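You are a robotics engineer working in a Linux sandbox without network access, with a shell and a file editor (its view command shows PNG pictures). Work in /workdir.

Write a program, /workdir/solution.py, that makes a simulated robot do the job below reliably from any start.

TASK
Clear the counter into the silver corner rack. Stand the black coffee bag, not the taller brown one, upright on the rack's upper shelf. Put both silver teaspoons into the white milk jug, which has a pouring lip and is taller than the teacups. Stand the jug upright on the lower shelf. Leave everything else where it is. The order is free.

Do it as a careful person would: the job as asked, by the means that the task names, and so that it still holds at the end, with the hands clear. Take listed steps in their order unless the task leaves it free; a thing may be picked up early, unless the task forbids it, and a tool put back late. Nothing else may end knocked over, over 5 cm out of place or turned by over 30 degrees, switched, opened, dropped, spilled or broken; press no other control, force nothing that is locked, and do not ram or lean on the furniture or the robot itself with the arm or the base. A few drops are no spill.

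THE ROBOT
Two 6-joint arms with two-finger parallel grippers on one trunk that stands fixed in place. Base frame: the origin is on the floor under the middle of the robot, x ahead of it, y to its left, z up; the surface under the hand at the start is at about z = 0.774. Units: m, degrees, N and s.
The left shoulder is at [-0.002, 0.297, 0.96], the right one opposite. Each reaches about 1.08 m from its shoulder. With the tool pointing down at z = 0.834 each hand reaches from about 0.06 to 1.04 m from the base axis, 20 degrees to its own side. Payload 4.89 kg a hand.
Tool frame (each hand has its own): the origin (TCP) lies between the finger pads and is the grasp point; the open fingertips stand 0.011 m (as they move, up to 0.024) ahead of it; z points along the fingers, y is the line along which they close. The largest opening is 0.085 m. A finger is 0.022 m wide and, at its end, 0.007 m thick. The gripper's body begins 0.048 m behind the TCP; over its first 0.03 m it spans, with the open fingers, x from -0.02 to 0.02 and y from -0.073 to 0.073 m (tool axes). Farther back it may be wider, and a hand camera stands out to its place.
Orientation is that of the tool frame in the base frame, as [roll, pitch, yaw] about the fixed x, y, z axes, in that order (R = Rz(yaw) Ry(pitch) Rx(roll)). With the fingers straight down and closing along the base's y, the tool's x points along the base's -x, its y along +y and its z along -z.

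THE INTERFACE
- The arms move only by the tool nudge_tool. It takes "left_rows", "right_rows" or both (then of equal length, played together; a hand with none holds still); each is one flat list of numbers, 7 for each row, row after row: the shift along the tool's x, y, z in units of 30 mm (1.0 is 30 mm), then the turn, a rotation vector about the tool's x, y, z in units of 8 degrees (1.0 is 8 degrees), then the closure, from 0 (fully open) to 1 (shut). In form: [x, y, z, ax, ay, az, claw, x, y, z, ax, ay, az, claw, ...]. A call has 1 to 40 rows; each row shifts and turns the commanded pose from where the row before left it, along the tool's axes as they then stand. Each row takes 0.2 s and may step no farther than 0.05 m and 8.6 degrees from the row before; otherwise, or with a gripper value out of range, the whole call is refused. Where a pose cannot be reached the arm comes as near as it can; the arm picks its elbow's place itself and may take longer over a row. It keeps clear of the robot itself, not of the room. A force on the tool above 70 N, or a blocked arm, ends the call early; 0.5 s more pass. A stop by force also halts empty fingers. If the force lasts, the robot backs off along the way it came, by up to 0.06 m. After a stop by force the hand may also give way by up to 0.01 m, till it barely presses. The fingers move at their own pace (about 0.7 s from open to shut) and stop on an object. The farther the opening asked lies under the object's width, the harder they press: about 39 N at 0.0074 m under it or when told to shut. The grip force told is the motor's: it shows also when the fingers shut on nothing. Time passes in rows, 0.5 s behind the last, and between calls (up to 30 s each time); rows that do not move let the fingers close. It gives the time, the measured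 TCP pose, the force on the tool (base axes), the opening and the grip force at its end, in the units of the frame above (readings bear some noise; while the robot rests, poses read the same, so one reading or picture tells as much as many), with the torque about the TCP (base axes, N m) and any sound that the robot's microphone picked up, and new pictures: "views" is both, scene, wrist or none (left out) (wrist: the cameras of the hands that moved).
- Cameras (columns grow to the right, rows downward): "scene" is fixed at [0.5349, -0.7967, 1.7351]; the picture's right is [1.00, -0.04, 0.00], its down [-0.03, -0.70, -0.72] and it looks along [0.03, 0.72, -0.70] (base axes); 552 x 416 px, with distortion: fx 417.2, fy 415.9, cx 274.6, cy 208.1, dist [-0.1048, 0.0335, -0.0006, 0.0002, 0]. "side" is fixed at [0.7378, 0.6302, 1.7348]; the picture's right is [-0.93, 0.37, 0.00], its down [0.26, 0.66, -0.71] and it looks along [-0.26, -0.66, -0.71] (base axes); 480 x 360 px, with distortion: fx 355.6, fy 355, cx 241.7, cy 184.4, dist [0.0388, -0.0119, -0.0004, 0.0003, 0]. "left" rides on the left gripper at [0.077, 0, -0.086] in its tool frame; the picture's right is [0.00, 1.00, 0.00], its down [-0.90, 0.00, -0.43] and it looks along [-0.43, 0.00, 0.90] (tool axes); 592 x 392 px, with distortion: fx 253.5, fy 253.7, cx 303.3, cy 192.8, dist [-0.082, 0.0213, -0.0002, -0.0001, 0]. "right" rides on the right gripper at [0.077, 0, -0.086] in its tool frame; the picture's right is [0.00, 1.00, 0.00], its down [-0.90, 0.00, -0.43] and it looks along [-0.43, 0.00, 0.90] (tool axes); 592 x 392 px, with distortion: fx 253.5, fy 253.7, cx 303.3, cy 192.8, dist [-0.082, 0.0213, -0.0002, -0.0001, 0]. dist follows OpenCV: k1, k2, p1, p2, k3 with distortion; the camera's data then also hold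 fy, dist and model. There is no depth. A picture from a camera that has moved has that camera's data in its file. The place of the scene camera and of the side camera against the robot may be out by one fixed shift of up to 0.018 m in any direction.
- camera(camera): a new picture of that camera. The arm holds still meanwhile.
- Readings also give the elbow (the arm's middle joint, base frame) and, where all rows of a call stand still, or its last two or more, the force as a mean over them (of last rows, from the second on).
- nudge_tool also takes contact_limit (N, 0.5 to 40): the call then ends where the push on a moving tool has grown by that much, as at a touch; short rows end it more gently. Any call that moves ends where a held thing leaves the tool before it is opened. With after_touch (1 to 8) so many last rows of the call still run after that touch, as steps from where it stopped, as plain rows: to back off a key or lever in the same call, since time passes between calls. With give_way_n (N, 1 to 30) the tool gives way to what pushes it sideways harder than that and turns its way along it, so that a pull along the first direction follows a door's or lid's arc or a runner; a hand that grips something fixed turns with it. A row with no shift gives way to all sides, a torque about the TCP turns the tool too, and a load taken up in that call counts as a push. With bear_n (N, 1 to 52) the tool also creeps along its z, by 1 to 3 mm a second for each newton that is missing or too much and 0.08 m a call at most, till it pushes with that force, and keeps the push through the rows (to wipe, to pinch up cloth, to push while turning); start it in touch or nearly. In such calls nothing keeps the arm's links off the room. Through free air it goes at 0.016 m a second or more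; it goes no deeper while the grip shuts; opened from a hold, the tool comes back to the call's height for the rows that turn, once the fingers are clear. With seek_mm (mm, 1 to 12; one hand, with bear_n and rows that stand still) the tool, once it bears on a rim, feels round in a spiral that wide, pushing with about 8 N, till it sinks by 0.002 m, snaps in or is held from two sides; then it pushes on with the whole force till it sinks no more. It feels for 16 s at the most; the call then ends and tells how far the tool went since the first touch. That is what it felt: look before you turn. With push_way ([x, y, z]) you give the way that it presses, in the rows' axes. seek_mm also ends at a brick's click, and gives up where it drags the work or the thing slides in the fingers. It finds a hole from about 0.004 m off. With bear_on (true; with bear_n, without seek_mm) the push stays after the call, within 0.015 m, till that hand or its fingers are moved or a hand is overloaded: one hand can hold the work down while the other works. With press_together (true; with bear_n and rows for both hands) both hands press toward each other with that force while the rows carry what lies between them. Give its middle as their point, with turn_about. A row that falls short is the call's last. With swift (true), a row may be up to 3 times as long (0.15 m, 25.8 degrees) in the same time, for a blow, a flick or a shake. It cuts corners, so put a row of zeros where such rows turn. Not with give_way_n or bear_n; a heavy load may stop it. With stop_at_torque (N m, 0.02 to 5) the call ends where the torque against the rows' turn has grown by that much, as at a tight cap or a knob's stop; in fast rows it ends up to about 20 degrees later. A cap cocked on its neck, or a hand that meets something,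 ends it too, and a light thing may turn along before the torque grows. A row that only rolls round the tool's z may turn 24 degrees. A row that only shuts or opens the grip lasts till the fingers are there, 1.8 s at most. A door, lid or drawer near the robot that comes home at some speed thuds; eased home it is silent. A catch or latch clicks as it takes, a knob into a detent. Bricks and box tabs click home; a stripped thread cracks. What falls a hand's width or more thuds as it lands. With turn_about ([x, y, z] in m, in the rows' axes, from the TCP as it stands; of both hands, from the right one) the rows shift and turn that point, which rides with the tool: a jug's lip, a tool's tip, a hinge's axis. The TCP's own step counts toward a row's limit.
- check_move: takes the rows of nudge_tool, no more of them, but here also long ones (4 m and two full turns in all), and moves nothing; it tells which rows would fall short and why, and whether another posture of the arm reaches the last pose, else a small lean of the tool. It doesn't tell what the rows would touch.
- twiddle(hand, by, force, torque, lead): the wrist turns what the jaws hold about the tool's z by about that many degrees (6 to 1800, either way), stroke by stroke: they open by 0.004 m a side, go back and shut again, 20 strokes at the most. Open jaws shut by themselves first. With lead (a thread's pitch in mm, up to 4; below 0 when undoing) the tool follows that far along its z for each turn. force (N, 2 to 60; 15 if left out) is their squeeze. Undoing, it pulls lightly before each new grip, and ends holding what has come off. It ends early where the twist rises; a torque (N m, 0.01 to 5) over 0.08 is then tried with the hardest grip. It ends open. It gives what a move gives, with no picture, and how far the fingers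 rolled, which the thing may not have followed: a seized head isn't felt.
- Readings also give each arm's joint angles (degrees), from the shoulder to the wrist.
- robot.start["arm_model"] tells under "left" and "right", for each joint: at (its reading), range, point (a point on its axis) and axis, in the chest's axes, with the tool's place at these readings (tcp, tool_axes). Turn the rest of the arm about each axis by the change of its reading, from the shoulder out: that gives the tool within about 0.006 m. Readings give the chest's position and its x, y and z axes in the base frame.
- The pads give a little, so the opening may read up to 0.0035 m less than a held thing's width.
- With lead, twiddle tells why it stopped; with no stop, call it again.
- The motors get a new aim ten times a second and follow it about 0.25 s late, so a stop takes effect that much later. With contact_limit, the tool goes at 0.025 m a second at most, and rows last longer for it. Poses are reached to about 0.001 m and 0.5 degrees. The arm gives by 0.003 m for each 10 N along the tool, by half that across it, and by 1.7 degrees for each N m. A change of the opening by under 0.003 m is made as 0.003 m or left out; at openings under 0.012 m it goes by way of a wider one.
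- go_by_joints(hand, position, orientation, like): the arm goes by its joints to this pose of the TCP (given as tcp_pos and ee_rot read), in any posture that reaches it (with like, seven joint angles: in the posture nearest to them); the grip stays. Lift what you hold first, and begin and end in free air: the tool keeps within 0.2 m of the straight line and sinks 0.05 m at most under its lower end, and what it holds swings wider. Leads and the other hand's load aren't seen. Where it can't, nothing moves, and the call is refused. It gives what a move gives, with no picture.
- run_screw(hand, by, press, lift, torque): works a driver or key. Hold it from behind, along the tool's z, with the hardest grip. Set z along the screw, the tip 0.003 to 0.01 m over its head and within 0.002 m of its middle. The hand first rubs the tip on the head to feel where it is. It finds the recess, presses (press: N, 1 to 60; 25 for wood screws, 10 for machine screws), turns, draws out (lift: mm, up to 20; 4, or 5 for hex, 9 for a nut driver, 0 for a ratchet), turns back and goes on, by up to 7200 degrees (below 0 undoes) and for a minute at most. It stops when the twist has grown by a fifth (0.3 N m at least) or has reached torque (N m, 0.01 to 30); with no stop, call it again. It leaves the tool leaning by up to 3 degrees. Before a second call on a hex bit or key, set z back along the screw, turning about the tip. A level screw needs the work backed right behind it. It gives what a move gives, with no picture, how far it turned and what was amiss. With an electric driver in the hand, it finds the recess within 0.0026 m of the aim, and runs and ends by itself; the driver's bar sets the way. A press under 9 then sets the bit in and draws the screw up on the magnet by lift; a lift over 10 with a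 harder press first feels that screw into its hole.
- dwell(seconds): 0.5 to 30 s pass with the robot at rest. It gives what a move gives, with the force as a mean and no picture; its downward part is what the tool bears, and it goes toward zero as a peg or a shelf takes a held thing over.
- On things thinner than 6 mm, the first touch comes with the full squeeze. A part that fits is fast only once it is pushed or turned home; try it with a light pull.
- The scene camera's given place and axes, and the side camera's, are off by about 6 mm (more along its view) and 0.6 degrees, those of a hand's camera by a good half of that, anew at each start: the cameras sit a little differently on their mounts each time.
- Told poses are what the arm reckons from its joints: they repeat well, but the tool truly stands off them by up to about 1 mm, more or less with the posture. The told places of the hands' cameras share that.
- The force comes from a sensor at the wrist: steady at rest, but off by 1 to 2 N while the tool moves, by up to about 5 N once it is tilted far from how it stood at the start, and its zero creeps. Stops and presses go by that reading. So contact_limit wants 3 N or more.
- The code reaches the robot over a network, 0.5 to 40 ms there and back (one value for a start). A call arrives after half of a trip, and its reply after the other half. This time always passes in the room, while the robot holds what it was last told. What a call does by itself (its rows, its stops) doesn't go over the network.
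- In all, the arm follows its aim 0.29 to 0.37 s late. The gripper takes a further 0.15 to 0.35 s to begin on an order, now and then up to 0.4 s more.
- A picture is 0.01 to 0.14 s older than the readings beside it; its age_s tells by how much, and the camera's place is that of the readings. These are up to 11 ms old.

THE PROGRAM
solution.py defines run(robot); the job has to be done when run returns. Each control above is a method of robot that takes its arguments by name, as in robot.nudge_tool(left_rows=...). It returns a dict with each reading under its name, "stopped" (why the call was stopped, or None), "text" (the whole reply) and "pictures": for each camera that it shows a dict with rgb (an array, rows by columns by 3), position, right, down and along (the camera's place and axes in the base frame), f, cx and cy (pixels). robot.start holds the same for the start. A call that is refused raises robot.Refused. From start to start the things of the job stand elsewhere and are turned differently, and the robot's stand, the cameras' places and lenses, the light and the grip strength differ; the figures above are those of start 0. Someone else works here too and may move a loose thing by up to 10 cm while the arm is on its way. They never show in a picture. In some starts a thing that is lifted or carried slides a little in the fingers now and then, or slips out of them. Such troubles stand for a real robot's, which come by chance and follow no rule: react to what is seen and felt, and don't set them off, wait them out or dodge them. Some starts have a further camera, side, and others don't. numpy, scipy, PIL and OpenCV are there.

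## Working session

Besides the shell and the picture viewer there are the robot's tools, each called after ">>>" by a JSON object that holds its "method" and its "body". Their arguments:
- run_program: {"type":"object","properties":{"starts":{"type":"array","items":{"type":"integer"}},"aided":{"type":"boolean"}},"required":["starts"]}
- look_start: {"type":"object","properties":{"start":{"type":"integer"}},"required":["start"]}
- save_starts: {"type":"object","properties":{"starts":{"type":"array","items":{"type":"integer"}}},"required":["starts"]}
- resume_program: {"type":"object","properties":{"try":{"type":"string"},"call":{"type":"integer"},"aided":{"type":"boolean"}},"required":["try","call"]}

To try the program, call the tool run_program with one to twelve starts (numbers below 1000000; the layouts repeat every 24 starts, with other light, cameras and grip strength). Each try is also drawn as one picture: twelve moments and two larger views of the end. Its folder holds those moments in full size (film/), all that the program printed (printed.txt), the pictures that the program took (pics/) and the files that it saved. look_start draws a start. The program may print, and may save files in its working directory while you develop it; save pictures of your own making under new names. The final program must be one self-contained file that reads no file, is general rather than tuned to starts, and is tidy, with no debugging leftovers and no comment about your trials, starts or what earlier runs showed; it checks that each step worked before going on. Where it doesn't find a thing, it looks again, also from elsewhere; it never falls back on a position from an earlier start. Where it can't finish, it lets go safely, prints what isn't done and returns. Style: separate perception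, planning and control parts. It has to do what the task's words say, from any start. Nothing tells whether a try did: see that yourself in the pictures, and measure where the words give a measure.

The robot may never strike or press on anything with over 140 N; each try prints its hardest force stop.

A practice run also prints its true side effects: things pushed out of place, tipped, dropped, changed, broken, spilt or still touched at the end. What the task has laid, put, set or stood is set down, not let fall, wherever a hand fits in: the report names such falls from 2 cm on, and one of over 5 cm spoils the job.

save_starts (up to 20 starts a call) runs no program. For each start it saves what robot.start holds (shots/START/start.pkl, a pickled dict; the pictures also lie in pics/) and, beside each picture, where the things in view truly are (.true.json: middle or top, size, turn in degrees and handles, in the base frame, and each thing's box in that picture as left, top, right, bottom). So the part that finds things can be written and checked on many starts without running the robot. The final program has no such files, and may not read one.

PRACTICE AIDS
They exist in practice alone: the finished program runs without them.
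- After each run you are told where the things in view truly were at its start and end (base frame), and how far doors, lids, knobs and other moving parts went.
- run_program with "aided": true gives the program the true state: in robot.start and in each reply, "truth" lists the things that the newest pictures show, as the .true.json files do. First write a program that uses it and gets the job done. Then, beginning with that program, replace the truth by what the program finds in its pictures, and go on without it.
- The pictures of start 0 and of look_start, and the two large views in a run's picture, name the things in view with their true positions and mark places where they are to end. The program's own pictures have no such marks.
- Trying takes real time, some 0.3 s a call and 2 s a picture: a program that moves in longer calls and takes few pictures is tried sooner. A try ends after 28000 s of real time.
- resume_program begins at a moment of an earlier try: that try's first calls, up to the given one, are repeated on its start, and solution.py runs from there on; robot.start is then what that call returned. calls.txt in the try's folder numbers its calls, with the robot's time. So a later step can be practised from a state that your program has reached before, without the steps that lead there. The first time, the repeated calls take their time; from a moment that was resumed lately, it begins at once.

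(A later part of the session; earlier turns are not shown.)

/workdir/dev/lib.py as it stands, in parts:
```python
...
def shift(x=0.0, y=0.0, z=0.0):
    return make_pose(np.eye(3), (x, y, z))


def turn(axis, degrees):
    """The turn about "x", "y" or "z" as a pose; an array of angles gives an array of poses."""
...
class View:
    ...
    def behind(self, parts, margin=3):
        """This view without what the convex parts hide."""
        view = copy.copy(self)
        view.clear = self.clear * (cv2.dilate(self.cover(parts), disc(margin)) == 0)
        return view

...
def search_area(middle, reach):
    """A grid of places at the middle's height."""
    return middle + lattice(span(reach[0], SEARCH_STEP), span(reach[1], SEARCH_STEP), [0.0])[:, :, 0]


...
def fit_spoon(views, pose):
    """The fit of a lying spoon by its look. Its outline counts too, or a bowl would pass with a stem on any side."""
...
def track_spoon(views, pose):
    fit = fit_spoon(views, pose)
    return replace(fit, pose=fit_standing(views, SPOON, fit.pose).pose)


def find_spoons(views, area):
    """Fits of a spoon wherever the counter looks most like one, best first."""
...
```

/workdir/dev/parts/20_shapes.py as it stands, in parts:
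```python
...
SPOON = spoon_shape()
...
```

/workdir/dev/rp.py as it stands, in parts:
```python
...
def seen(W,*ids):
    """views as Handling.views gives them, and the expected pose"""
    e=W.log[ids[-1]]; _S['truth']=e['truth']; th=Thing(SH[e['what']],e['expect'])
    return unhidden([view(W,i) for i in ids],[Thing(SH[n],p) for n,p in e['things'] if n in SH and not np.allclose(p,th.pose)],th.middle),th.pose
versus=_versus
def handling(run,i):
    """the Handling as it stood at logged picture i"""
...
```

```bash
cd /workdir; cat dev/tracing.py; cat dev/sheet.py
```

```text
# ---- dev tracing (never in the final program)
import pickle, time, traceback, sys
np.set_printoptions(precision=3, suppress=True, linewidth=220)
_LOG=[]; _T=open('trace.txt','w',buffering=1); _S=dict(truth=None,time=0,t0=time.time(),stack=[])
def _say(*a): print(f"{_S['time']:.0f}s/{time.time()-_S['t0']:.0f}",*a,file=_T)
def _true_pose(t):
    if 'size' not in t:
        c=np.array(t['corners']); k=max(range(4),key=lambda k:(norm((c[k]-c[k-1])[:2])>.108)*10+c[k,2]+c[k-1,2])
        return shift(*t['centre'])@turn('z',bearing((c[k]+c[k-1])/2-c.mean(0))-90)@shift(z=-.116)
    P=shift(*t['centre'])@turn('z',t['yaw'])@shift(z=-t['size'][2]/2)
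    return P@shift(-.018) if t['name']=='milk jug' else P
def _versus(shape,pose):
    c=[t for t in _S['truth'] or [] if t['name']==shape.name.replace('black ','') and t.get('size',[0]*3)[2]<.25]
    if not c: return ''
    m=apply(pose,(.018,0,.05) if 'jug' in shape.name else shape.middle); t=min(c,key=lambda t:norm(t['centre']-m))
    return f"true-seen {np.round((t['centre']-m)@pose[:3,:3]*1000)} yaw {wrap(bearing(_true_pose(t)[:3,0])-bearing(pose[:3,0])):.0f} tilt {t.get('tilt')}/{tilt(pose):.0f}"+(f" top {t['top_z']-pose[2,3]:.3f}" if 'top_z' in t else '')
class _Robot:
    def __init__(s,r): s.r=r
    def __getattr__(s,n):
        f=getattr(s.r,n)
        if n not in('camera','nudge_tool','dwell'): return f
        def g(**k):
            r=f(**k); _S['time']=r.get('time',_S['time'])
            if n=='camera':
                _S['truth']=(_S['truth'] or [] if _S.get('last')=='camera' else [])+(r.get('truth') or [])
            _S['last']=n
            if n=='nudge_tool' and r['stopped']:
                h='left' if 'left_rows' in k else 'right'; _say('     stop',r['stopped'][:90],r[h+'_ft_force'],r[h+'_opening'])
            snd=[l for l in r['text'].split('\n') if 'sound' in l or 'heard' in l]
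            if snd: _say('     SOUND',snd)
            return r
        return g
def _wrap(owner,name,after):
    f=owner[name] if isinstance(owner,dict) else owner.__dict__[name]
    def g(*a,**k):
        _S['stack'].append(name)
        try: r=f(*a,**k)
        finally: _S['stack'].pop()
        try: after(r,*a)
        except Exception: _say('trace error',traceback.format_exc())
        return r
    if isinstance(owner,dict): owner[name]=g
    else: setattr(owner,name,g)
def _shot(r,eyes,arm):
    _LOG.append(dict(tag='/'.join(_S['stack']),what=_S.get('what'),cam=arm.hand,pic=r.picture,truth=_S['truth'],arms={h:(a.pose,a.joints,a.opening) for h,a in eyes.arms.items()},
        expect=_S['h'].thing.pose if 'h' in _S else None,things=[(t.shape.name,t.pose) for t in _S['h'].place.scene.things] if 'h' in _S else None))
_wrap(Eyes,'shoot',_shot)
_G=globals()
for _n,_sh in(('track_bag',BAG),('track_jug',JUG),('track_spoon',SPOON)):
    _wrap(_G,_n,lambda f,v,p,_n=_n,_sh=_sh:_say(f'   #{len(_LOG)-1} {_n} {f.match:.2f}/{f.seen:.1f} moved {gap(p,f.pose)[0]*1e3:.0f}',_versus(_sh,f.pose)))
for _n,_sh in(('find_bags',BAG),('find_jugs',JUG),('find_spoons',SPOON)):
    _wrap(_G,_n,lambda F,*a,_n=_n,_sh=_sh:_say(f'   #{len(_LOG)-1} {_n}',[f'{f.match:.2f}/{f.seen:.1f} {f.pose[:3,3]} {bearing(f.pose[:3,0]):.0f}' for f in F]))
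_wrap(_G,'find_handle',lambda f,*a:_say(f'   #{len(_LOG)-1} handle {f.match:.2f}/{f.seen:.1f}',_versus(SPOON,f.pose)))
_wrap(_G,'fit_held',lambda f,v,sh,tool,hold,*a:_say(f'   #{len(_LOG)-1} held {f.match:.2f}/{f.seen:.1f}',np.round(untwist(inv(tool)@f.pose@hold)*([1000]*3+[1]*3)),_versus(sh,f.pose)))
_wrap(_G,'plan_transfer',lambda t,*a:_say('  plan',t.hand,round(t.cost,1),'' if t.grip is None else a[1].poses[t.grip][:3,2].round(2)))
_wrap(_G,'plan_push',lambda p,sp,g,src,goal:_say('  push',p.hand,round(p.cost,1),p.hand and (src.poses[0,:2,3],round(bearing(src.poses[0,:3,0])),p.result[:2,3],round(bearing(p.result[:3,0])))))
_wrap(_G,'plan_delivery',lambda d,*a:_say('  delivery',d and (d[0].poses[0][:3,3],round(bearing(d[0].poses[0][:3,0])),len(d[1]))))
_wrap(_G,'find_rack',lambda r,v:_say('  find_rack',len(v),r is not None and (r[:3,3],round(bearing(r[:3,0])-90,1))))
_wrap(_G,'find_wall',lambda w,v,rack:_say('rack',rack[:3,3],round(bearing(rack[:3,0]),1),'wall',round((inv(rack)@w)[0,3],3)))
_wrap(BagHandling,'secure',lambda r,h:_say(f'     grip {h.arm.squeeze} {h.arm.opening*1e3:.0f} Fz',h.arm.reading[h.arm.hand+'_ft_force'][2]))
_wrap(_G,'stirred',lambda r,*a:_say(f'   #{len(_LOG)-1} stirred {r:.2f}'))
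_wrap(Workplace,'post',lambda a,*_:a or _say('  NO POST'))
for _c,_n in[(Workplace,'explore'),(Workplace,'survey')]+[(c,n) for c in(Handling,BagHandling,JugHandling,SpoonHandling) for n in('take','relocate','look_ahead','inspect','confirm_jug','shut') if n in c.__dict__]: _wrap(_c,_n,lambda *a:None)
for _c in(Handling,SpoonHandling): _wrap(_c,'set_down',lambda r,h,pose,way:_say(f'   down dz {(h.arm.pose-pose@h.hold)[2,3]*1e3:.1f} open {h.arm.opening}'))
_hrun=Handling.run
def _run_h(h):
    _S['h']=h; _S['what']=h.thing.shape.name; _say('==',h.thing.shape.name); return _hrun(h)
Handling.run=_run_h
_tinit=Trouble.__init__
def _ti(s,*a): _say('  TROUBLE',str(a[0])[:100],'in','/'.join(_S['stack'])); _tinit(s,*a)
Trouble.__init__=_ti
_run=run
def run(robot):
    try: _run(_Robot(robot)); _say('end')
    except Exception: print(traceback.format_exc()); _say(traceback.format_exc())
    finally:
        for e in _LOG: e['pic']=dict(e['pic'],rgb=cv2.imencode('.png',np.asarray(e['pic']['rgb']))[1])
        pickle.dump(_LOG,open('log.pkl','wb'))
"""sheet.py run:i,j run:k ... [-k scale] [-c cols]: logged pictures side by side"""
import sys
from dv import *
a=sys.argv[1:]; k=1; c=2
if '-k' in a: i=a.index('-k'); k=float(a[i+1]); del a[i:i+2]
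if '-c' in a: i=a.index('-c'); c=int(a[i+1]); del a[i:i+2]
ims=[]
for s in a:
    run,ids=s.split(':'); n,st=run.split('_'); L=log(f'{int(n):03d}_start{st}')
    ims+=[lab(bright(L[int(i)]['pic']['rgb'],k),f"{run} #{i} {L[int(i)]['tag']}") for i in ids.split(',')]
save('sheet',grid(ims,c))
```

```bash
cd /workdir; sed -n 56,143p runs/047_start193/trace.txt | sed -E 's/^([0-9]+)s\/[0-9]+ +/\1 /; s/  +/ /g' | cut -c1-200
```

```text
331 == teaspoon
331 plan left 11.2 [ 0.34 0.23 -0.91]
331 plan left 7.3 [ 0.26 -0. -0.97]
331 delivery (array([0.574, 0.129, 0.854]), -161, 4)
349 #41 track_spoon 0.81/1.0 moved 2 true-seen [-2. 0. -0.] yaw 0 tilt 0/0
351 #42 track_spoon 0.80/1.0 moved 1 true-seen [-1. 0. -0.] yaw -0 tilt 0/0
353 #43 track_spoon -0.01/1.0 moved 2 true-seen [ 33. -55. -0.] yaw -3 tilt 7/0
353 TROUBLE it is not where it was expected in take
371 #46 find_spoons ['0.71/3.0 [0.536 0.439 0.777] 64']
407 #56 find_spoons ['0.67/3.7 [0.536 0.439 0.777] 64', '0.62/2.8 [0.843 0.102 0.777] -177']
407 TROUBLE it is nowhere to be seen in relocate
424 #59 find_spoons ['0.63/3.0 [0.536 0.439 0.777] 64']
462 #69 find_spoons []
462 TROUBLE it is nowhere to be seen in relocate
479 #72 find_spoons ['0.63/3.0 [0.535 0.437 0.777] 64']
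479 plan right 12.8 [ 0.34 -0.23 -0.91]
479 plan right 17.5 [ 0.34 -0.23 -0.91]
479 delivery (array([0.57 , 0.133, 0.854]), -121, 6)
503 #73 track_spoon 0.49/0.9 moved 1 true-seen [ 0. -1. -0.] yaw -2 tilt 13/0
505 #74 track_spoon 0.49/0.9 moved 3 true-seen [-2. -1. -0.] yaw -2 tilt 13/0
508 #75 track_spoon 0.44/0.9 moved 10 true-seen [-10. -0. -0.] yaw -2 tilt 13/0
510 #76 track_spoon 0.40/0.8 moved 7 true-seen [-11. -0. -0.] yaw -2 tilt 13/0
513 stop stopped in row 11 (right hand): the force on the tool changed by as much as was asked; the [-0.3, -0.1, 1.1] 0.0177
517 TROUBLE the fingers did not get it by its edges in take/shut
533 #79 find_spoons ['0.74/3.0 [0.536 0.441 0.777] 66']
533 plan right 13.1 [ 0.34 -0.23 -0.91]
533 plan left 15.6 [-0.26 -0.23 -0.94]
533 delivery (array([0.57 , 0.133, 0.854]), -121, 4)
549 #80 track_spoon 0.58/0.9 moved 16 true-seen [-19. -0. -0.] yaw -2 tilt 13/0
549 TROUBLE it is not where it was expected in take
561 #83 find_spoons ['0.74/3.0 [0.536 0.442 0.777] 66']
561 plan right 13.8 [ 0.34 -0.23 -0.91]
561 plan left 15.6 [-0.26 -0.23 -0.94]
561 delivery (array([0.57 , 0.133, 0.854]), -121, 7)
578 #84 track_spoon 0.57/0.9 moved 17 true-seen [-20. 0. -0.] yaw -2 tilt 13/0
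578 TROUBLE it is not where it was expected in take
590 #87 find_spoons ['0.74/3.0 [0.536 0.441 0.777] 66']
590 plan right 14.1 [ 0.34 -0.23 -0.91]
590 plan left 15.6 [-0.26 -0.23 -0.94]
590 delivery (array([0.57 , 0.133, 0.854]), -121, 4)
606 #88 track_spoon 0.58/0.9 moved 19 true-seen [-21. -0. -0.] yaw -2 tilt 13/0
606 TROUBLE it is not where it was expected in take
618 #91 find_spoons ['0.74/3.0 [0.535 0.441 0.777] 66']
618 plan right 14.6 [ 0.34 -0.23 -0.91]
618 plan left 15.6 [-0.26 -0.23 -0.94]
618 delivery (array([0.57 , 0.133, 0.854]), -121, 4)
633 #92 track_spoon 0.55/0.9 moved 19 true-seen [-21. -0. -0.] yaw -2 tilt 13/0
633 TROUBLE it is not where it was expected in take
645 #95 find_spoons ['0.73/3.0 [0.536 0.442 0.777] 65']
645 plan right 15.1 [ 0.34 -0.23 -0.91]
645 plan left 15.6 [-0.26 -0.23 -0.94]
645 delivery (array([0.57 , 0.133, 0.854]), -121, 7)
662 #96 track_spoon 0.57/0.9 moved 18 true-seen [-21. -0. -0.] yaw -2 tilt 13/0
662 TROUBLE it is not where it was expected in take
674 #99 find_spoons ['0.75/3.0 [0.535 0.441 0.777] 66']
674 plan right 15.5 [ 0.34 -0.23 -0.91]
674 plan left 15.6 [-0.26 -0.23 -0.94]
674 delivery (array([0.574, 0.127, 0.854]), -171, 4)
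693 #100 track_spoon 0.64/1.0 moved 1 true-seen [-1. -1. -0.] yaw 2 tilt 13/0
694 #101 track_spoon 0.60/1.0 moved 1 true-seen [-1. -0. -0.] yaw -0 tilt 13/0
697 #102 track_spoon 0.57/1.0 moved 1 true-seen [-1. -1. -0.] yaw 2 tilt 13/0
699 #103 track_spoon 0.51/1.0 moved 1 true-seen [-1. -2. -0.] yaw 3 tilt 13/0
702 stop stopped in row 11 (right hand): the force on the tool changed by as much as was asked; the [-0.2, -0.1, 1.0] 0.0184
706 TROUBLE the fingers did not get it by its edges in take/shut
726 #106 find_spoons ['0.69/3.0 [0.539 0.438 0.777] 63']
772 #116 find_spoons []
772 TROUBLE it is nowhere to be seen in relocate
788 #119 find_spoons []
824 #129 find_spoons ['0.64/2.7 [0.842 0.101 0.777] -177']
824 TROUBLE it is nowhere to be seen in relocate
840 #132 find_spoons []
878 #142 find_spoons []
878 TROUBLE it is nowhere to be seen in relocate
896 #145 find_spoons []
934 #155 find_spoons []
934 TROUBLE it is nowhere to be seen in relocate
948 #158 find_spoons ['0.66/3.0 [0.539 0.436 0.777] 62']
986 #168 find_spoons ['0.62/2.8 [0.843 0.102 0.777] -177']
986 TROUBLE it is nowhere to be seen in relocate
1000 #171 find_spoons ['0.63/3.0 [0.539 0.437 0.777] 62']
1042 #181 find_spoons []
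1042 TROUBLE it is nowhere to be seen in relocate
1056 #184 find_spoons ['0.66/3.0 [0.539 0.437 0.777] 62']
1094 #194 find_spoons []
1094 TROUBLE it is nowhere to be seen in relocate
1094 TROUBLE it is nowhere to be seen in 
1114 find_rack 3 (array([ 0.859, -0.014, 0.777]), -92.4)
1114 == milk jug
```

```bash
cd /workdir/dev; export OMP_NUM_THREADS=1; python sheet.py 47_193:42,43,44,77,101,103 -c 3
```

```text
(no output)
```

View /workdir/view/sheet.png

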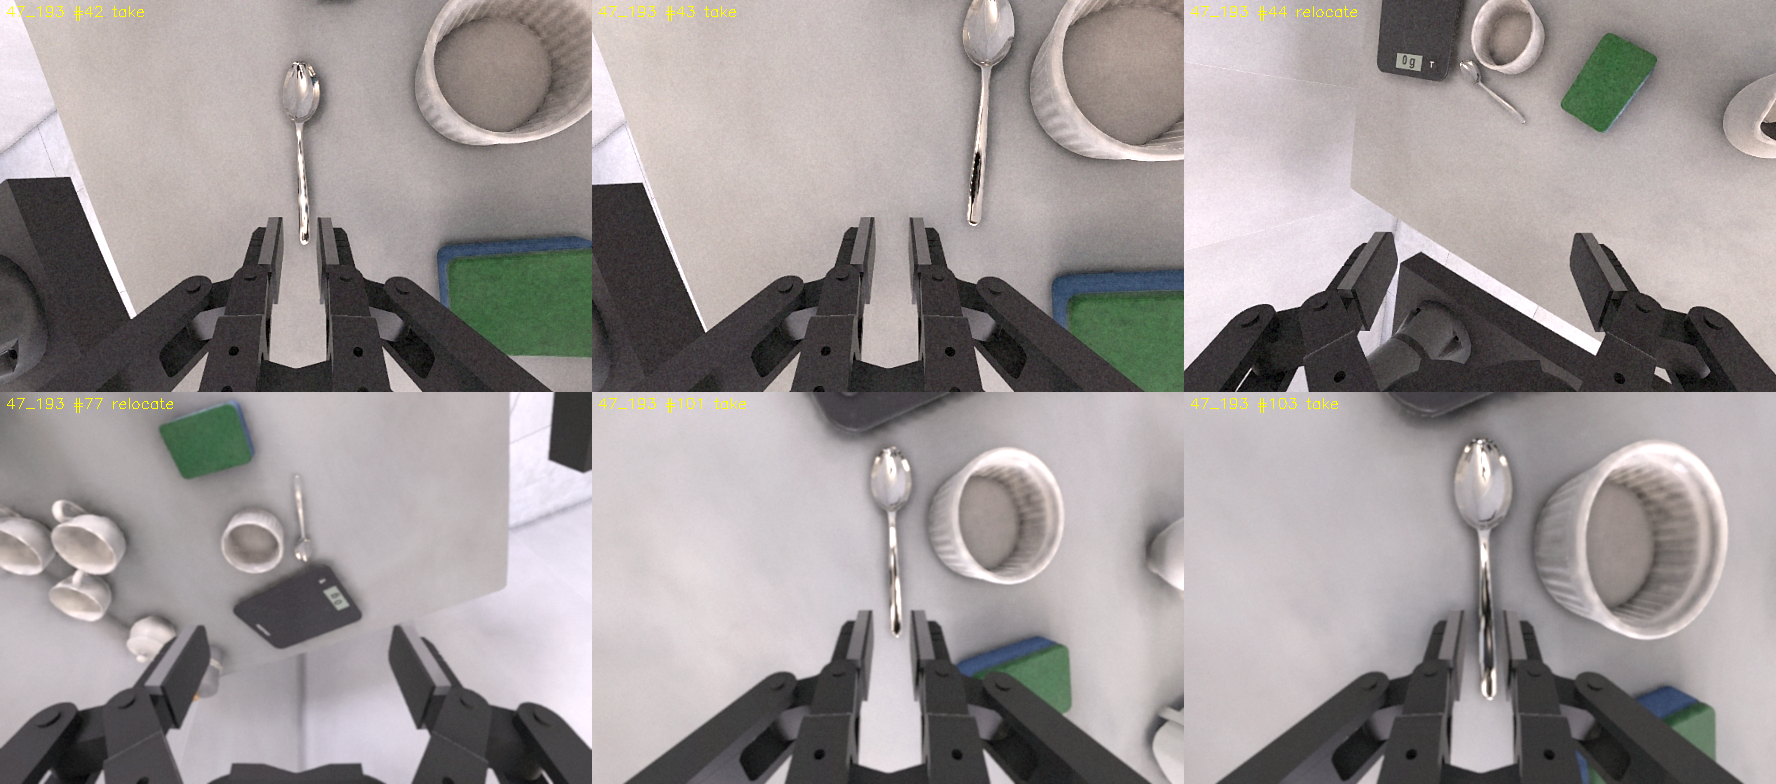

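```bash
cd /workdir/runs; for f in */trace.txt; do t=$(grep track_spoon $f | grep -oE "tilt [0-9]+/" | grep -v "tilt 0/" | uniq -c | awk '{printf "%sx%s ",$1,$3}'); [ -n "$t" ] && echo "$(dirname $f) $t edges:$(grep -c 'by its edges' $f) over:$(grep -c 'turned over' $f)"; done
```

```text
009_start4 8x18/ 5x3/  edges:0 over:0
010_start14 5x5/  edges:0 over:0
014_start2 1x3/  edges:0 over:0
014_start3 5x18/  edges:0 over:0
014_start7 4x13/  edges:0 over:0
027_start1 5x5/  edges:0 over:0
028_start100 4x18/ 3x13/  edges:0 over:0
028_start102 4x13/ 4x155/  edges:0 over:0
028_start106 5x13/ 8x18/  edges:0 over:0
028_start107 1x10/ 5x13/ 1x5/  edges:0 over:0
028_start108 4x18/ 5x3/  edges:0 over:0
028_start111 5x18/  edges:0 over:0
028_start96 4x13/ 5x5/  edges:0 over:0
035_start100 5x5/  edges:0 over:0
035_start104 9x13/  edges:0 over:0
035_start107 4x18/ 12x176/  edges:0 over:0
035_start114 4x13/ 5x18/ 4x13/ 4x1/  edges:0 over:0
035_start118 13x5/ 4x13/  edges:0 over:0
035_start121 5x176/ 5x150/ 4x5/ 13x18/  edges:0 over:0
037_start123 1x5/  edges:0 over:0
037_start126 5x18/  edges:0 over:0
037_start130 4x13/ 4x3/ 5x5/  edges:0 over:0
037_start132 1x13/ 5x5/ 5x13/ 4x5/ 9x13/  edges:0 over:0
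037_start135 4x3/ 5x5/  edges:0 over:0
038_start125 4x13/  edges:0 over:0
038_start129 9x13/ 9x18/ 9x13/ 4x18/  edges:1 over:1
038_start132 4x18/ 5x5/ 28x150/  edges:8 over:0
038_start134 13x13/  edges:1 over:0
039_start144 5x13/ 5x18/  edges:0 over:0
039_start147 10x13/  edges:0 over:0
039_start153 4x13/ 5x18/ 5x13/  edges:1 over:0
039_start154 5x2/  edges:0 over:0
041_start145 4x5/ 9x18/  edges:1 over:0
041_start158 4x5/ 4x13/ 5x18/  edges:2 over:0
041_start162 4x1/ 4x18/  edges:0 over:0
041_start165 1x3/ 4x5/ 8x13/ 4x18/  edges:3 over:0
046_start169 5x18/ 4x176/ 4x13/ 4x5/  edges:0 over:0
046_start170 5x18/  edges:0 over:0
046_start176 4x13/ 13x176/  edges:0 over:0
046_start179 10x18/  edges:0 over:0
046_start181 2x16/ 1x17/ 1x18/ 5x5/  edges:0 over:0
046_start189 9x13/  edges:0 over:0
046_start191 4x13/  edges:0 over:0
047_start171 4x13/  edges:0 over:0
047_start187 13x13/  edges:0 over:0
047_start193 1x7/ 13x13/  edges:2 over:0
047_start201 4x13/ 5x5/  edges:1 over:0
047_start205 9x18/  edges:1 over:0
047_start229 4x5/ 4x13/ 4x176/  edges:0 over:0
```

```bash
cd /workdir; sed -n 1,306p dev/parts/55_transfers.py | grep -n "def \|^class " ; sed -n '/^def spoon_grips/,/^def [a-z_]*(/p' dev/parts/55_transfers.py; grep -n "SPOON" -A3 dev/parts/20_shapes.py; sed -n 330,340p dev/parts/80_job.py
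```

```text
13:class Grips:
22:    def __getitem__(self, keep):
25:    def slid_to(self, hold):
30:class Places:
36:    def __getitem__(self, keep):
40:def columns(rows):
44:def straight_in(pose):
48:def plain_grip(pose, cost):
52:def hand_room(shape, tools, opening):
58:def bag_grips():
73:def jug_grips():
84:def spoon_grips():
99:def on_counter(poses, costs=0.0):
104:def on_shelf(rack, level):
115:def in_jug(jug, handle=None):
133:def stopovers(scene, near):
144:def crowding(room):
149:def way_samples(ways):
155:def fitting_places(scene, shape, places):
165:def access(space, grips, places, paths):
181:def taking(space, grips, places):
185:def leaving(space, grips, places):
190:class Transfer:
197:def plan_transfer(spaces, grips, source, goal):
209:def onward_costs(spaces, grips, places, goal):
219:def plan_detour(spaces, grips, source, goal):
227:def plan_delivery(space, start, grip, places, costs, load, level):
252:class Push:
259:def pushed_round(pose, wall, point, direction):
270:def push_paths(stages, point, direction):
280:def path_costs(space, paths, opening):
289:def plan_push(spaces, grips, source, goal):
def spoon_grips():
    """Pinches on the stem where it arches off the counter. Those nearer its end reach into the jug."""
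    near_end = itertools.product([-0.026], (5, 12, 20, 28, 35), [0], [0])
    near_middle = itertools.product([-0.005], (-30, -15, 0, 15, 30), (-14, 0, 14), (0, 180))
    at_need = itertools.product((-0.034, 0.012), (-20, 0, 20), (-14, 14), (0, 180))
    rows = []
    for along, lean, skew, roll in itertools.chain(near_end, near_middle, at_need):
        attitude = turn("x", skew) @ turn("y", -lean) @ turn("x", 180.0) @ turn("z", roll)
        tips = apply(attitude, box((-FINGER_HALF_WIDTH, FINGER_HALF_WIDTH), (-0.016, 0.016), [fingertip(0.008)]))
        lowest = attitude[:3, :3] @ (-FINGER_HALF_WIDTH * np.sign(np.round(attitude[2, 0], 3)), 0.0, fingertip(0.008))
        pose = shift(along - lowest[0], -lowest[1], 0.001 - tips[:, 2].min()) @ attitude
        rows.append(plain_grip(pose, (lean / 40) ** 2 + abs(skew) * (0.3 + 10 * abs(along + 0.005)) + roll / 180))
    return Grips(*columns(rows), width=0.0075, opening=0.018)


def on_counter(poses, costs=0.0):
153:SPOON = spoon_shape()
154:SPOON_END = (-0.07, 0.0, 0.002)
155-RACK = rack_shape()
156-# A bag's printed front faces +y; its sealed top edge runs along x, above the front.
157-BAG_HALF_WIDTH = 0.0592
            self.confirm()
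        self.arm.set_opening(opening)
        if not self.place.travel(self.arm, self.arm.kinematics.inverse(path[0])):
            raise Trouble("there is no way to it")
        return self.confirm()

    def take(self):
        arm, grip, thing = self.arm, self.grip, self.thing
        seen = self.approach(thing.pose @ grip.entries[0], grip.opening)
        for entry in grip.entries[0, 1:]:
            if not self.WATCHED:
```

```bash
cd /workdir/dev; export OMP_NUM_THREADS=1; python sheet.py 47_193:76,80,117,118,119,130 -c 3; cat parts/36_room.py; sed -n '/^class View/,/^def outline/p' parts/30_pictures.py
```

```text
# =============================================================================
# Perception: the room
# =============================================================================

@dataclass
class Inventory:
    """The things that have been found."""
    rack: Thing = None
    brown_bag: Thing = None
    bag: Thing = None
    jug: Thing = None
    spoons: list = field(default_factory=list)
    in_jug: list = field(default_factory=list)    # the poses, in the jug's frame, of the spoons that are in it

    @property
    def things(self):
        return [thing for thing in (self.rack, self.brown_bag, self.bag, self.jug, *self.spoons) if thing]

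    @property
    def complete(self):
        return len(self.things) == 6


def whole_counter(height):
    return search_area(np.array([0.7, 0.0, height]), (0.52, 0.85))


def past(views, things, margin=3):
    """The views without all that the things cover."""
    return [view.behind([part for thing in things for part in thing.parts], margin) for view in views]


def take_inventory(views):
    found = Inventory()
    rack = find_rack(views)
    if rack is None:
        return found
    found.rack, area = Thing(RACK, rack), whole_counter(rack[2, 3])

    def best(shape, fits):
        return Thing(shape, fits[0].pose) if fits else None

    found.bag = best(BAG, find_bags(past(views, found.things), area))
    found.brown_bag = best(BROWN_BAG, find_bags(past(views, found.things), area, BROWN_BAG))
    if found.bag:
        others = [thing for thing in found.things if thing is not found.bag]
        found.bag.pose = track_bag(unhidden(views, others, found.bag.middle), found.bag.pose).pose
    found.jug = best(JUG, find_jugs(past(views, found.things), area))
    found.spoons = [Thing(SPOON, fit.pose) for fit in find_spoons(past(views, found.things), area)[:2]]
    return found


def find_wall(views, rack):
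    """The wall behind the rack, by the shadow along its foot: a pose whose x axis points into it."""
    depths = np.arange(RACK_CORNER[0], 0.35, 0.002)
    lines = apply(rack, lattice(depths, span(1.0, 0.01), [0.0])[:, :, 0])
    shade = ndimage.gaussian_filter1d(average(views, [view.texture for view in views], lines)[..., 0].mean(1), 5.0)
    climb = 0.009   # the shadow climbs the wall, which makes it seem farther off
    return rack @ shift(max(depths[0], depths[shade.argmin()] - climb) if shade.min() < -0.08 else depths[0])


def map_clutter(views, found):
    """The distance field of whatever else stands on the counter, and the spots with bare counter all round.

    A thing's height is where the edges of all views come to lie on one another.
    """
    step = 0.005
    cells, heights = lattice(np.arange(0.2, 1.25, step), span(0.85, step), [found.rack.pose[2, 3]])[:, :, 0], np.arange(0, 0.13, step)
    agreement = np.zeros(cells.shape[:2] + heights.shape, np.float32)
    for level, height in enumerate(heights):
        total = count = 0
        for view in views:
            pixels = view.project(cells + height * UP)
            clear, slope = cv2.erode(sample(view.clear, pixels), disc(1)), gradient(sample(view.grey, pixels), 0.5)
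            total, count = total + slope * (clear / np.hypot(norm(slope, axis=2), 0.03))[..., None], count + clear
        agreement[:, :, level] = norm(total, axis=2) / (count + 1.5)
    edges = (agreement > 0.62) & (agreement >= ndimage.maximum_filter(agreement, (1, 1, 11)))
    edges &= agreement > 0.93 * ndimage.maximum_filter(agreement, (5, 5, 21))
    footprint = average(views, (1 - view.plain for view in views), cells + step * UP) > 0.7
    edges = large_patches(edges, 8) & (footprint & among_things(found, cells, (0.03, 0.5)))[..., None]
    filled = np.logical_or.accumulate(edges[..., ::-1], axis=2)[..., ::-1]
    filled[..., :2] = filled[..., 2:3]
    bare = (ndimage.distance_transform_edt(~footprint) * step > 0.09) & among_things(found, cells, (-0.02, 0.05))
    return DistanceField(filled, cells[0, 0], step), cells[::3, ::3][bare[::3, ::3]]


def among_things(found, points, margins):
    """Which points lie within the stretch of counter that the things stand on, across it and along it."""
    local = inv(found.rack.pose)
    spots = apply(local, [thing.pose[:3, 3] for thing in found.things if thing is not found.brown_bag])[:, :2]
    points = apply(local, points)[..., :2]
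    return ((points > spots.min(0) - margins) & (points < spots.max(0) + margins + RACK_CORNER)).all(-1)


BALL = np.vstack([ring(1.08 * math.cos(angle), 1.08 * math.sin(angle), 8) for angle in np.radians([-65, -22, 22, 65])])


@dataclass
class Shot:
    """A hand camera's picture, with the tool's pose and the robot's parts that may show in it."""
    hand: str
    picture: dict
    tool: np.ndarray
    robot_parts: list


class Eyes:
    """The two hand cameras."""

    def __init__(self, robot, arms):
        self.robot, self.arms = robot, arms
        self.mounts = dict.fromkeys(arms, HAND_CAMERA)

    def shoot(self, arm):
        parts = [apply(arm.pose, part) for part in hand_parts(arm.opening)]
        for other in self.arms.values():
            centres, radii = other.balls
            shown = LINKS if other is arm else slice(None)
            parts += [centre + radius * BALL for centre, radius in zip(centres[shown], radii[shown])]
        return Shot(arm.hand, self.robot.camera(camera=arm.hand)["pictures"][arm.hand], arm.pose, parts)

    def calibrate(self, shots):
        """Find how the cameras sit, from shots with the grippers open."""
        for hand in {shot.hand for shot in shots}:
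            self.mounts[hand] = find_mount([shot.picture for shot in shots if shot.hand == hand])

    def view(self, shot):
        return View(shot.picture["rgb"], Lens.of(shot.picture), shot.tool @ self.mounts[shot.hand]).behind(shot.robot_parts, 4)

    def look(self, arm):
        return self.view(self.shoot(arm))

class View:
    """A picture with its camera's pose, and these maps of it:

    clear: 1 where nothing known hides what is looked for;
    grey: the brightness relative to the counter and the walls, whose colour is white;
    slope: the brightness gradient;
    edges: its direction as a doubled angle, of length 0 where it is smooth and 1 on a clear edge;
    texture: how much lighter it is than its surroundings (-1 to 1), and how busy (0 to 1);
    plain: 1 on wide, smooth and light surfaces.
    """

    def __init__(self, rgb, lens, pose):
        self.rgb, self.lens, self.pose = np.asarray(rgb), lens, pose
        rgb = np.float32(rgb)
        self.clear = np.ones(rgb.shape[:2], np.float32)
        grey = rgb.mean(2)
        low, high = np.percentile(grey[::4, ::4], (50, 85))
        self.white = np.maximum(rgb[(grey >= low) & (grey <= high)].mean(0), 1e-3)
        self.grey = (rgb / self.white).mean(2)
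        self.slope = gradient(self.grey, 0.8)
        steepness = norm(self.slope, axis=2, keepdims=True)
        grain = np.median(steepness[self.grey > 0.7])
        self.edges = blur(doubled(self.slope) / (steepness ** 2 + (0.01 + 2 * grain) ** 2), 0.8)
        around = cv2.medianBlur(np.clip(self.grey * 150, 1, 255).astype(np.uint8), 61).astype(np.float32) / 150
        self.texture = np.dstack([np.tanh((blur(self.grey, 0.6) - around) / (0.1 + 0.1 * around)), np.minimum(steepness / 0.1, 1)])
        smooth = (norm(gradient(self.grey, 1.3), axis=2) < 0.006 + 1.2 * grain) & (blur(self.grey, 1.5) > 0.55)
        self.plain = cv2.dilate(large_patches(cv2.morphologyEx(np.float32(smooth), cv2.MORPH_OPEN, disc(3)), 1200), disc(3))

    @property
    def eye(self):
        return self.pose[:3, 3]

    def project(self, points):
        return self.lens.project((points - self.eye) @ self.pose[:3, :3])

    def sees(self, points):
        return sample(self.clear, self.project(points)) > 0.99

    def cover(self, parts):
        """The mask of what convex parts, given in the base frame, cover."""
        mask = np.zeros(self.grey.shape, np.uint8)
        for part in parts:
            ahead = part[(part - self.eye) @ self.pose[:3, 2] > 0.01]
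            if len(ahead) > 2:
                hull = cv2.convexHull(np.round(self.project(ahead) * 16).astype(np.int32))
                cv2.fillConvexPoly(mask, hull, 1, shift=4)
        return mask

    def behind(self, parts, margin=3):
        """This view without what the convex parts hide."""
        view = copy.copy(self)
        view.clear = self.clear * (cv2.dilate(self.cover(parts), disc(margin)) == 0)
        return view

    def no_finer_than(self, size, target):
        """This view, shrunk until a pixel covers at least that size at the target."""
        if norm(target - self.eye) / self.lens.focal[0] >= size or len(self.grey) < 150:
            return self
        lens = replace(self.lens, focal=self.lens.focal / 2, centre=self.lens.centre / 2)
        view = View(cv2.pyrDown(np.float32(self.rgb)), lens, self.pose)
        view.clear = cv2.erode(self.clear, disc(2))[::2, ::2].copy()
        return view.no_finer_than(size, target)


def unhidden(views, things, target):
    """The views without what the things hide of a target."""
    parts = [part for thing in things for part in thing.parts]
    return [view.behind([part for part in parts if norm(part.mean(0) - view.eye) < norm(target - view.eye)]) for view in views]


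@dataclass
class Outline:
    """Places where a thing shows an edge in one view."""
    points: np.ndarray    # in the thing's frame
    normals: np.ndarray   # outward, in the picture

    def __getitem__(self, keep):
        return Outline(self.points[keep], self.normals[keep])


def trace(view, pose, corners, spacing):
    """Evenly spaced points round a convex part's silhouette, their normals, and its sides as lines."""
    pixels = view.project(apply(pose, corners))
    hull = cv2.convexHull(pixels.astype(np.float32), returnPoints=False)[:, 0]
    hull = np.r_[hull, hull[0]]
    sides = np.diff(pixels[hull], axis=0)
    normals = unit(sides)[:, ::-1] * (1, -1)
    ends = np.r_[0.0, np.cumsum(norm(sides, axis=1) + 1e-9)]
    along = np.arange(spacing / 2, ends[-1], max(spacing, ends[-1] / 400))
    side = np.searchsorted(ends, along) - 1
    share = ((along - ends[side]) / np.diff(ends)[side])[:, None]
    points = corners[hull[side]] * (1 - share) + corners[hull[side + 1]] * share
    return points, normals[side], np.c_[normals, -(normals * pixels[hull[:-1]]).sum(1)]


def outline(view, shape, pose, spacing=2.5):
```

View /workdir/view/sheet.png

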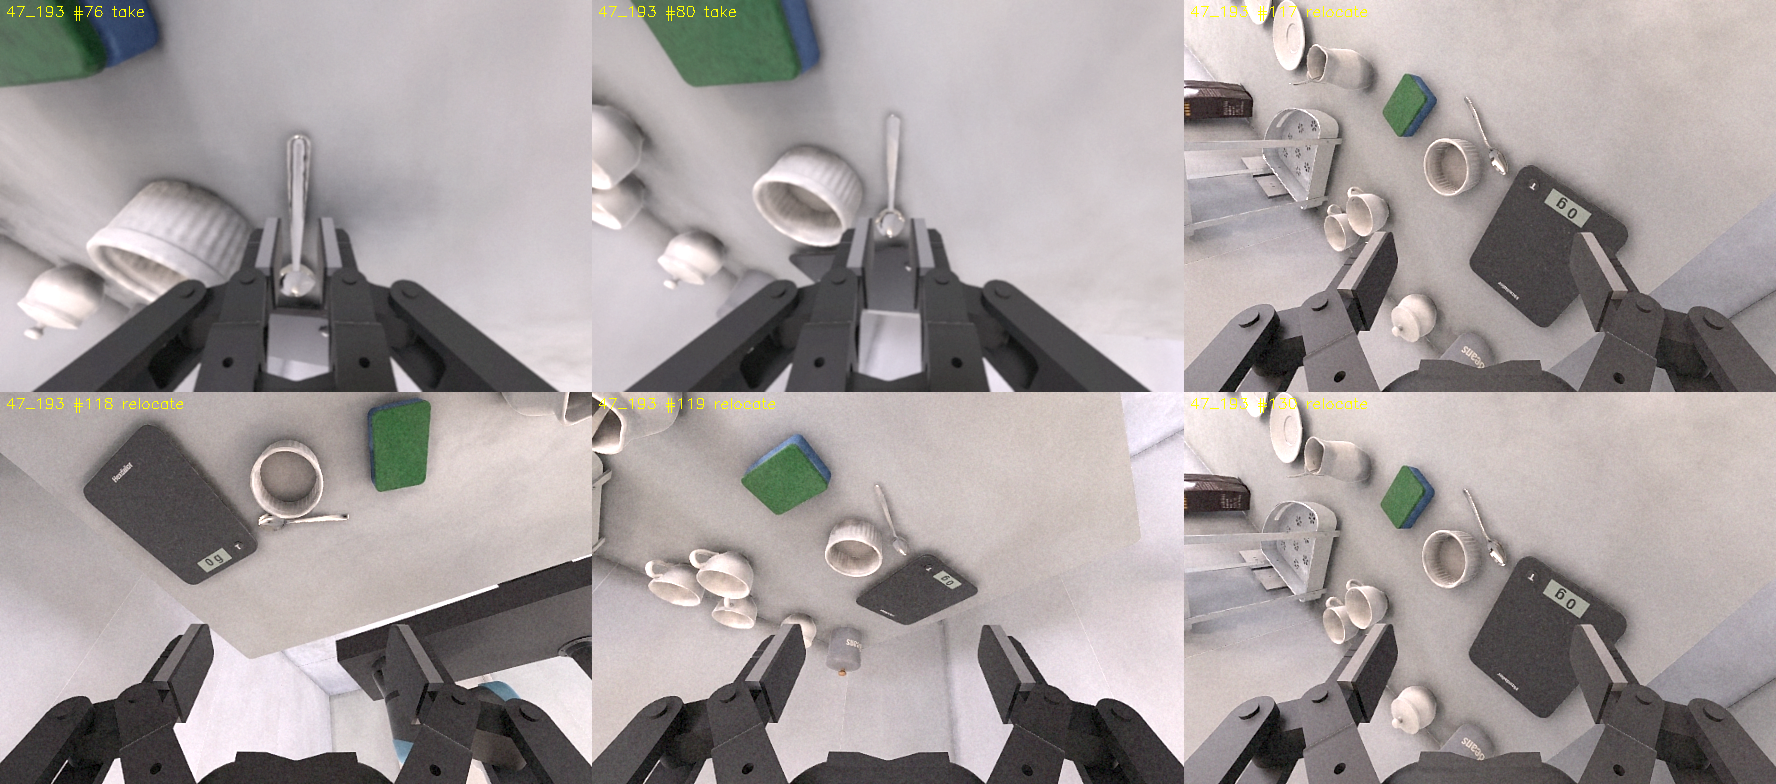

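```bash
cd /workdir/dev; export OMP_NUM_THREADS=1; sed -n '/^class DistanceField/,/^class Shape/p' parts/20_shapes.py; sed -n '/^class Scene/,/^class Sweep/p' parts/50_space.py; sed -n '/^def spoon_shape/,/^def /p' parts/20_shapes.py; grep -n "opening" ../runs/047_start193/calls.txt | head -3; sed -n 1,3p ../runs/047_start193/calls.txt | cut -c1-200
cat > t68.py <<'E'
from rp import *
W,e,h=handling('47_193',80)
c=W.scene.clutter; filled=c.values<=0
lab,n=ndimage.label(ndimage.binary_dilation(filled,np.ones((3,3,1))),np.ones((3,3,3)))
parts=[]
for k in range(1,n+1):
    P=c.origin+np.argwhere((lab==k)&filled)*c.step; parts.append(P); print(k,len(P),P.min(0),P.max(0))
def masked(V,m): return [v.behind(parts,m) for v in V]
for ids in [(44,45,46),(57,58,59),(70,71,72),(104,105,106),(117,118,119),(130,131,132),(143,144,145)]:
    V,p=seen(W,*ids); A=search_area(np.array([.536,.44,W.scene.counter]),(.2,.2)); T=shift(.539,.437,W.scene.counter)@turn('z',63)
    print(ids,[(round(fit_spoon(VV,T).match,2),[round(f.match,2) for f in find_spoons(VV,A)]) for VV in (V,masked(V,1),masked(V,3),masked(V,6))])
for i in (73,74,75,76,80,84,88,100,101,102,103):
    V,p=seen(W,i)
    print(i,[(round(f.match,2),versus(SPOON,f.pose)[10:30]) for f in (track_spoon(VV,p) for VV in (V,masked(V,3),masked(V,6)))])
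E
python t68.py
```

```text
class Scene:
    """What is known of the room."""
    counter: float = ROUGH_COUNTER_HEIGHT
    wall: np.ndarray = None          # a pose on the wall whose x axis points into it
    things: list = field(default_factory=list)
    clutter: DistanceField = None    # to whatever else stands on the counter
    spots: np.ndarray = None         # places with bare counter all round
    leeway: float = 0.0              # how much smaller the clutter is taken to be than it seems

    def without(self, *things):
        return replace(self, things=[thing for thing in self.things if thing not in things])

    def distance(self, points):
        """The distance to the nearest obstacle other than the counter's top."""
        x, y, z = np.moveaxis(points, -1, 0)
        beam = np.maximum(x - 0.17, z - 0.80)
        mast = np.hypot(x + 0.06, y) - 0.07
        result = np.minimum(np.minimum(beam, mast), FAR)
        if self.wall is not None:
            result = np.minimum(result, (self.wall[:3, 3] - points) @ self.wall[:3, 0])
        if self.clutter is not None:
            low = z < self.counter + 0.2
            result[low] = np.minimum(result[low], self.clutter(points[low]) + self.leeway)
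        for thing in self.things:
            result = np.minimum(result, thing.distance(points))
        return result

    def room_below(self, points):
        """How far the counter under the points is from the clutter and from its front edge."""
        below, inward = points * (1, 1, 0) + (self.counter + 0.01) * UP, self.wall[:3, 0]
        return np.minimum(self.clutter(below), below @ inward - (self.spots @ inward).min(initial=1.0) + 0.06)


class Sweep:
def spoon_shape():
    """The bowl points along +x."""
    stem = [(-0.070, 0.0036, 0.002), (-0.045, 0.0038, 0.0045), (-0.02, 0.0034, 0.008), (0.005, 0.0024, 0.012),
            (0.020, 0.0022, 0.013), (0.029, 0.0045, 0.011)]
    oval = ring(1.0, 0.0, 20)
    bowl = np.vstack([oval * (0.0220, 0.0145, 0.0) + (0.048, 0.0, 0.008), oval * (0.008, 0.005, 0.0) + (0.047, 0.0, 0.0)])
    return Shape("teaspoon", [bowl] + loft([box([x], (-w, w), (z - 0.001, z + 0.001)) for x, w, z in stem]))


# The rack's frame has its origin on the counter under the middle of the shelves, with the
# straight sides towards +x (the wall) and +y.
SHELF_HEIGHTS = {"lower": 0.0135, "upper": 0.2635}
RACK_CORNER = np.array([0.105, 0.105])
RACK_RADIUS = 0.259
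RIM_HEIGHT = 0.044
# The middles of the flowers that are punched into each shelf.
FLOWERS = np.array([(-110.8, 71.2), (-47.7, 57.8), (12.5, 68.3), (70.2, 68.9), (-92.2, 9.3), (-27.0, -0.1),
                    (36.1, 13.4), (78.6, -26.3), (-49.7, -47.5), (26.5, -41.7), (8.8, -92.0), (71.1, -109.4)]) / 1000


def rack_shape():
1 0.1 s camera
2 0.1 s camera
3 2.9 s nudge_tool
1 5 [ 0.405 -0.485  0.778] [ 0.405 -0.485  0.798]
2 1061 [ 0.475 -0.435  0.778] [ 0.65  -0.255  0.813]
3 500 [ 0.505 -0.505  0.778] [ 0.635 -0.47   0.803]
4 1159 [0.51  0.23  0.778] [0.64  0.35  0.823]
5 3287 [0.515 0.5   0.778] [0.76  0.71  0.823]
6 451 [ 0.525 -0.235  0.778] [ 0.635 -0.07   0.803]
7 1756 [0.555 0.37  0.778] [0.655 0.47  0.838]
8 3 [0.565 0.19  0.778] [0.565 0.19  0.788]
9 42 [ 0.59  -0.375  0.778] [ 0.61  -0.35   0.818]
10 13 [0.595 0.07  0.778] [0.605 0.075 0.793]
11 203 [ 0.655 -0.19   0.778] [ 0.695 -0.095  0.803]
12 4 [0.745 0.13  0.778] [0.745 0.13  0.793]
13 77 [0.765 0.12  0.778] [0.82  0.125 0.798]
14 18063 [0.765 0.105 0.778] [1.02  0.67  0.903]
15 12 [0.86  0.12  0.778] [0.87  0.12  0.793]
16 41 [0.91  0.125 0.778] [0.915 0.125 0.878]
17 8 [ 0.915 -0.34   0.778] [ 0.915 -0.34   0.813]
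18 421 [ 0.95  -0.23   0.778] [ 0.985 -0.16   0.878]
(44, 45, 46) [(np.float64(0.71), [np.float64(0.71)]), (np.float64(0.79), [np.float64(0.79)]), (np.float64(0.79), [np.float64(0.79)]), (np.float64(0.79), [np.float64(0.79)])]
(57, 58, 59) [(np.float64(0.63), [np.float64(0.63)]), (np.float64(0.73), [np.float64(0.73)]), (np.float64(0.73), [np.float64(0.73)]), (np.float64(0.71), [np.float64(0.72)])]
(70, 71, 72) [(np.float64(0.63), [np.float64(0.63)]), (np.float64(0.73), [np.float64(0.73)]), (np.float64(0.73), [np.float64(0.73)]), (np.float64(0.71), [np.float64(0.72)])]
(104, 105, 106) [(np.float64(0.69), [np.float64(0.69)]), (np.float64(0.82), [np.float64(0.81)]), (np.float64(0.81), [np.float64(0.81)]), (np.float64(0.8), [np.float64(0.81)])]
(117, 118, 119) [(np.float64(0.6), []), (np.float64(0.72), [np.float64(0.72)]), (np.float64(0.72), [np.float64(0.72)]), (np.float64(0.74), [np.float64(0.73)])]
(130, 131, 132) [(np.float64(0.6), []), (np.float64(0.72), [np.float64(0.73)]), (np.float64(0.73), [np.float64(0.73)]), (np.float64(0.75), [np.float64(0.75)])]
(143, 144, 145) [(np.float64(0.58), []), (np.float64(0.7), [np.float64(0.7)]), (np.float64(0.71), [np.float64(0.71)]), (np.float64(0.73), [np.float64(0.72)])]
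73 [(np.float64(0.49), '[ 1. -1. -0.] yaw -2'), (np.float64(0.71), '[ 1. -1. -0.] yaw -2'), (np.float64(0.72), '[ 1. -1. -0.] yaw -2')]
74 [(np.float64(0.49), '[-2. -0. -0.] yaw -2'), (np.float64(0.69), '[ 1. -1. -0.] yaw -2'), (np.float64(0.69), '[ 1. -1. -0.] yaw -2')]
75 [(np.float64(0.43), '[-2. -1. -0.] yaw -1'), (np.float64(0.64), '[ 2. -1. -0.] yaw -2'), (np.float64(0.65), '[ 2. -1. -0.] yaw -2')]
76 [(np.float64(0.4), '[-11.  -0.  -0.] yaw'), (np.float64(0.61), '[11. -1. -0.] yaw -2'), (np.float64(0.62), '[10. -1. -0.] yaw -2')]
80 [(np.float64(0.58), '[-18.  -0.  -0.] yaw'), (np.float64(0.71), '[ 1. -1. -0.] yaw -2'), (np.float64(0.72), '[ 1. -1. -0.] yaw -2')]
84 [(np.float64(0.57), '[-21.   0.  -0.] yaw'), (np.float64(0.71), '[ 1. -1. -0.] yaw -2'), (np.float64(0.72), '[ 1. -1. -0.] yaw -2')]
88 [(np.float64(0.58), '[-21.  -0.  -0.] yaw'), (np.float64(0.73), '[ 1. -1. -0.] yaw -2'), (np.float64(0.74), '[ 1. -1. -0.] yaw -2')]
100 [(np.float64(0.64), '[-1. -1. -0.] yaw 2 '), (np.float64(0.67), '[-1. -1. -0.] yaw 2 '), (np.float64(0.66), '[-0. -1. -0.] yaw 2 ')]
101 [(np.float64(0.6), '[-2. -0. -0.] yaw -0'), (np.float64(0.63), '[-2. -0. -0.] yaw 0 '), (np.float64(0.61), '[-2. -0. -0.] yaw 0 ')]
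102 [(np.float64(0.57), '[-1. -1. -0.] yaw 2 '), (np.float64(0.6), '[-1. -1. -0.] yaw 2 '), (np.float64(0.59), '[-1. -1. -0.] yaw 2 ')]
103 [(np.float64(0.51), '[-1. -2. -0.] yaw 3 '), (np.float64(0.54), '[ 1. -1. -0.] yaw 1 '), (np.float64(0.53), '[-2. -1. -0.] yaw 2 ')]
```

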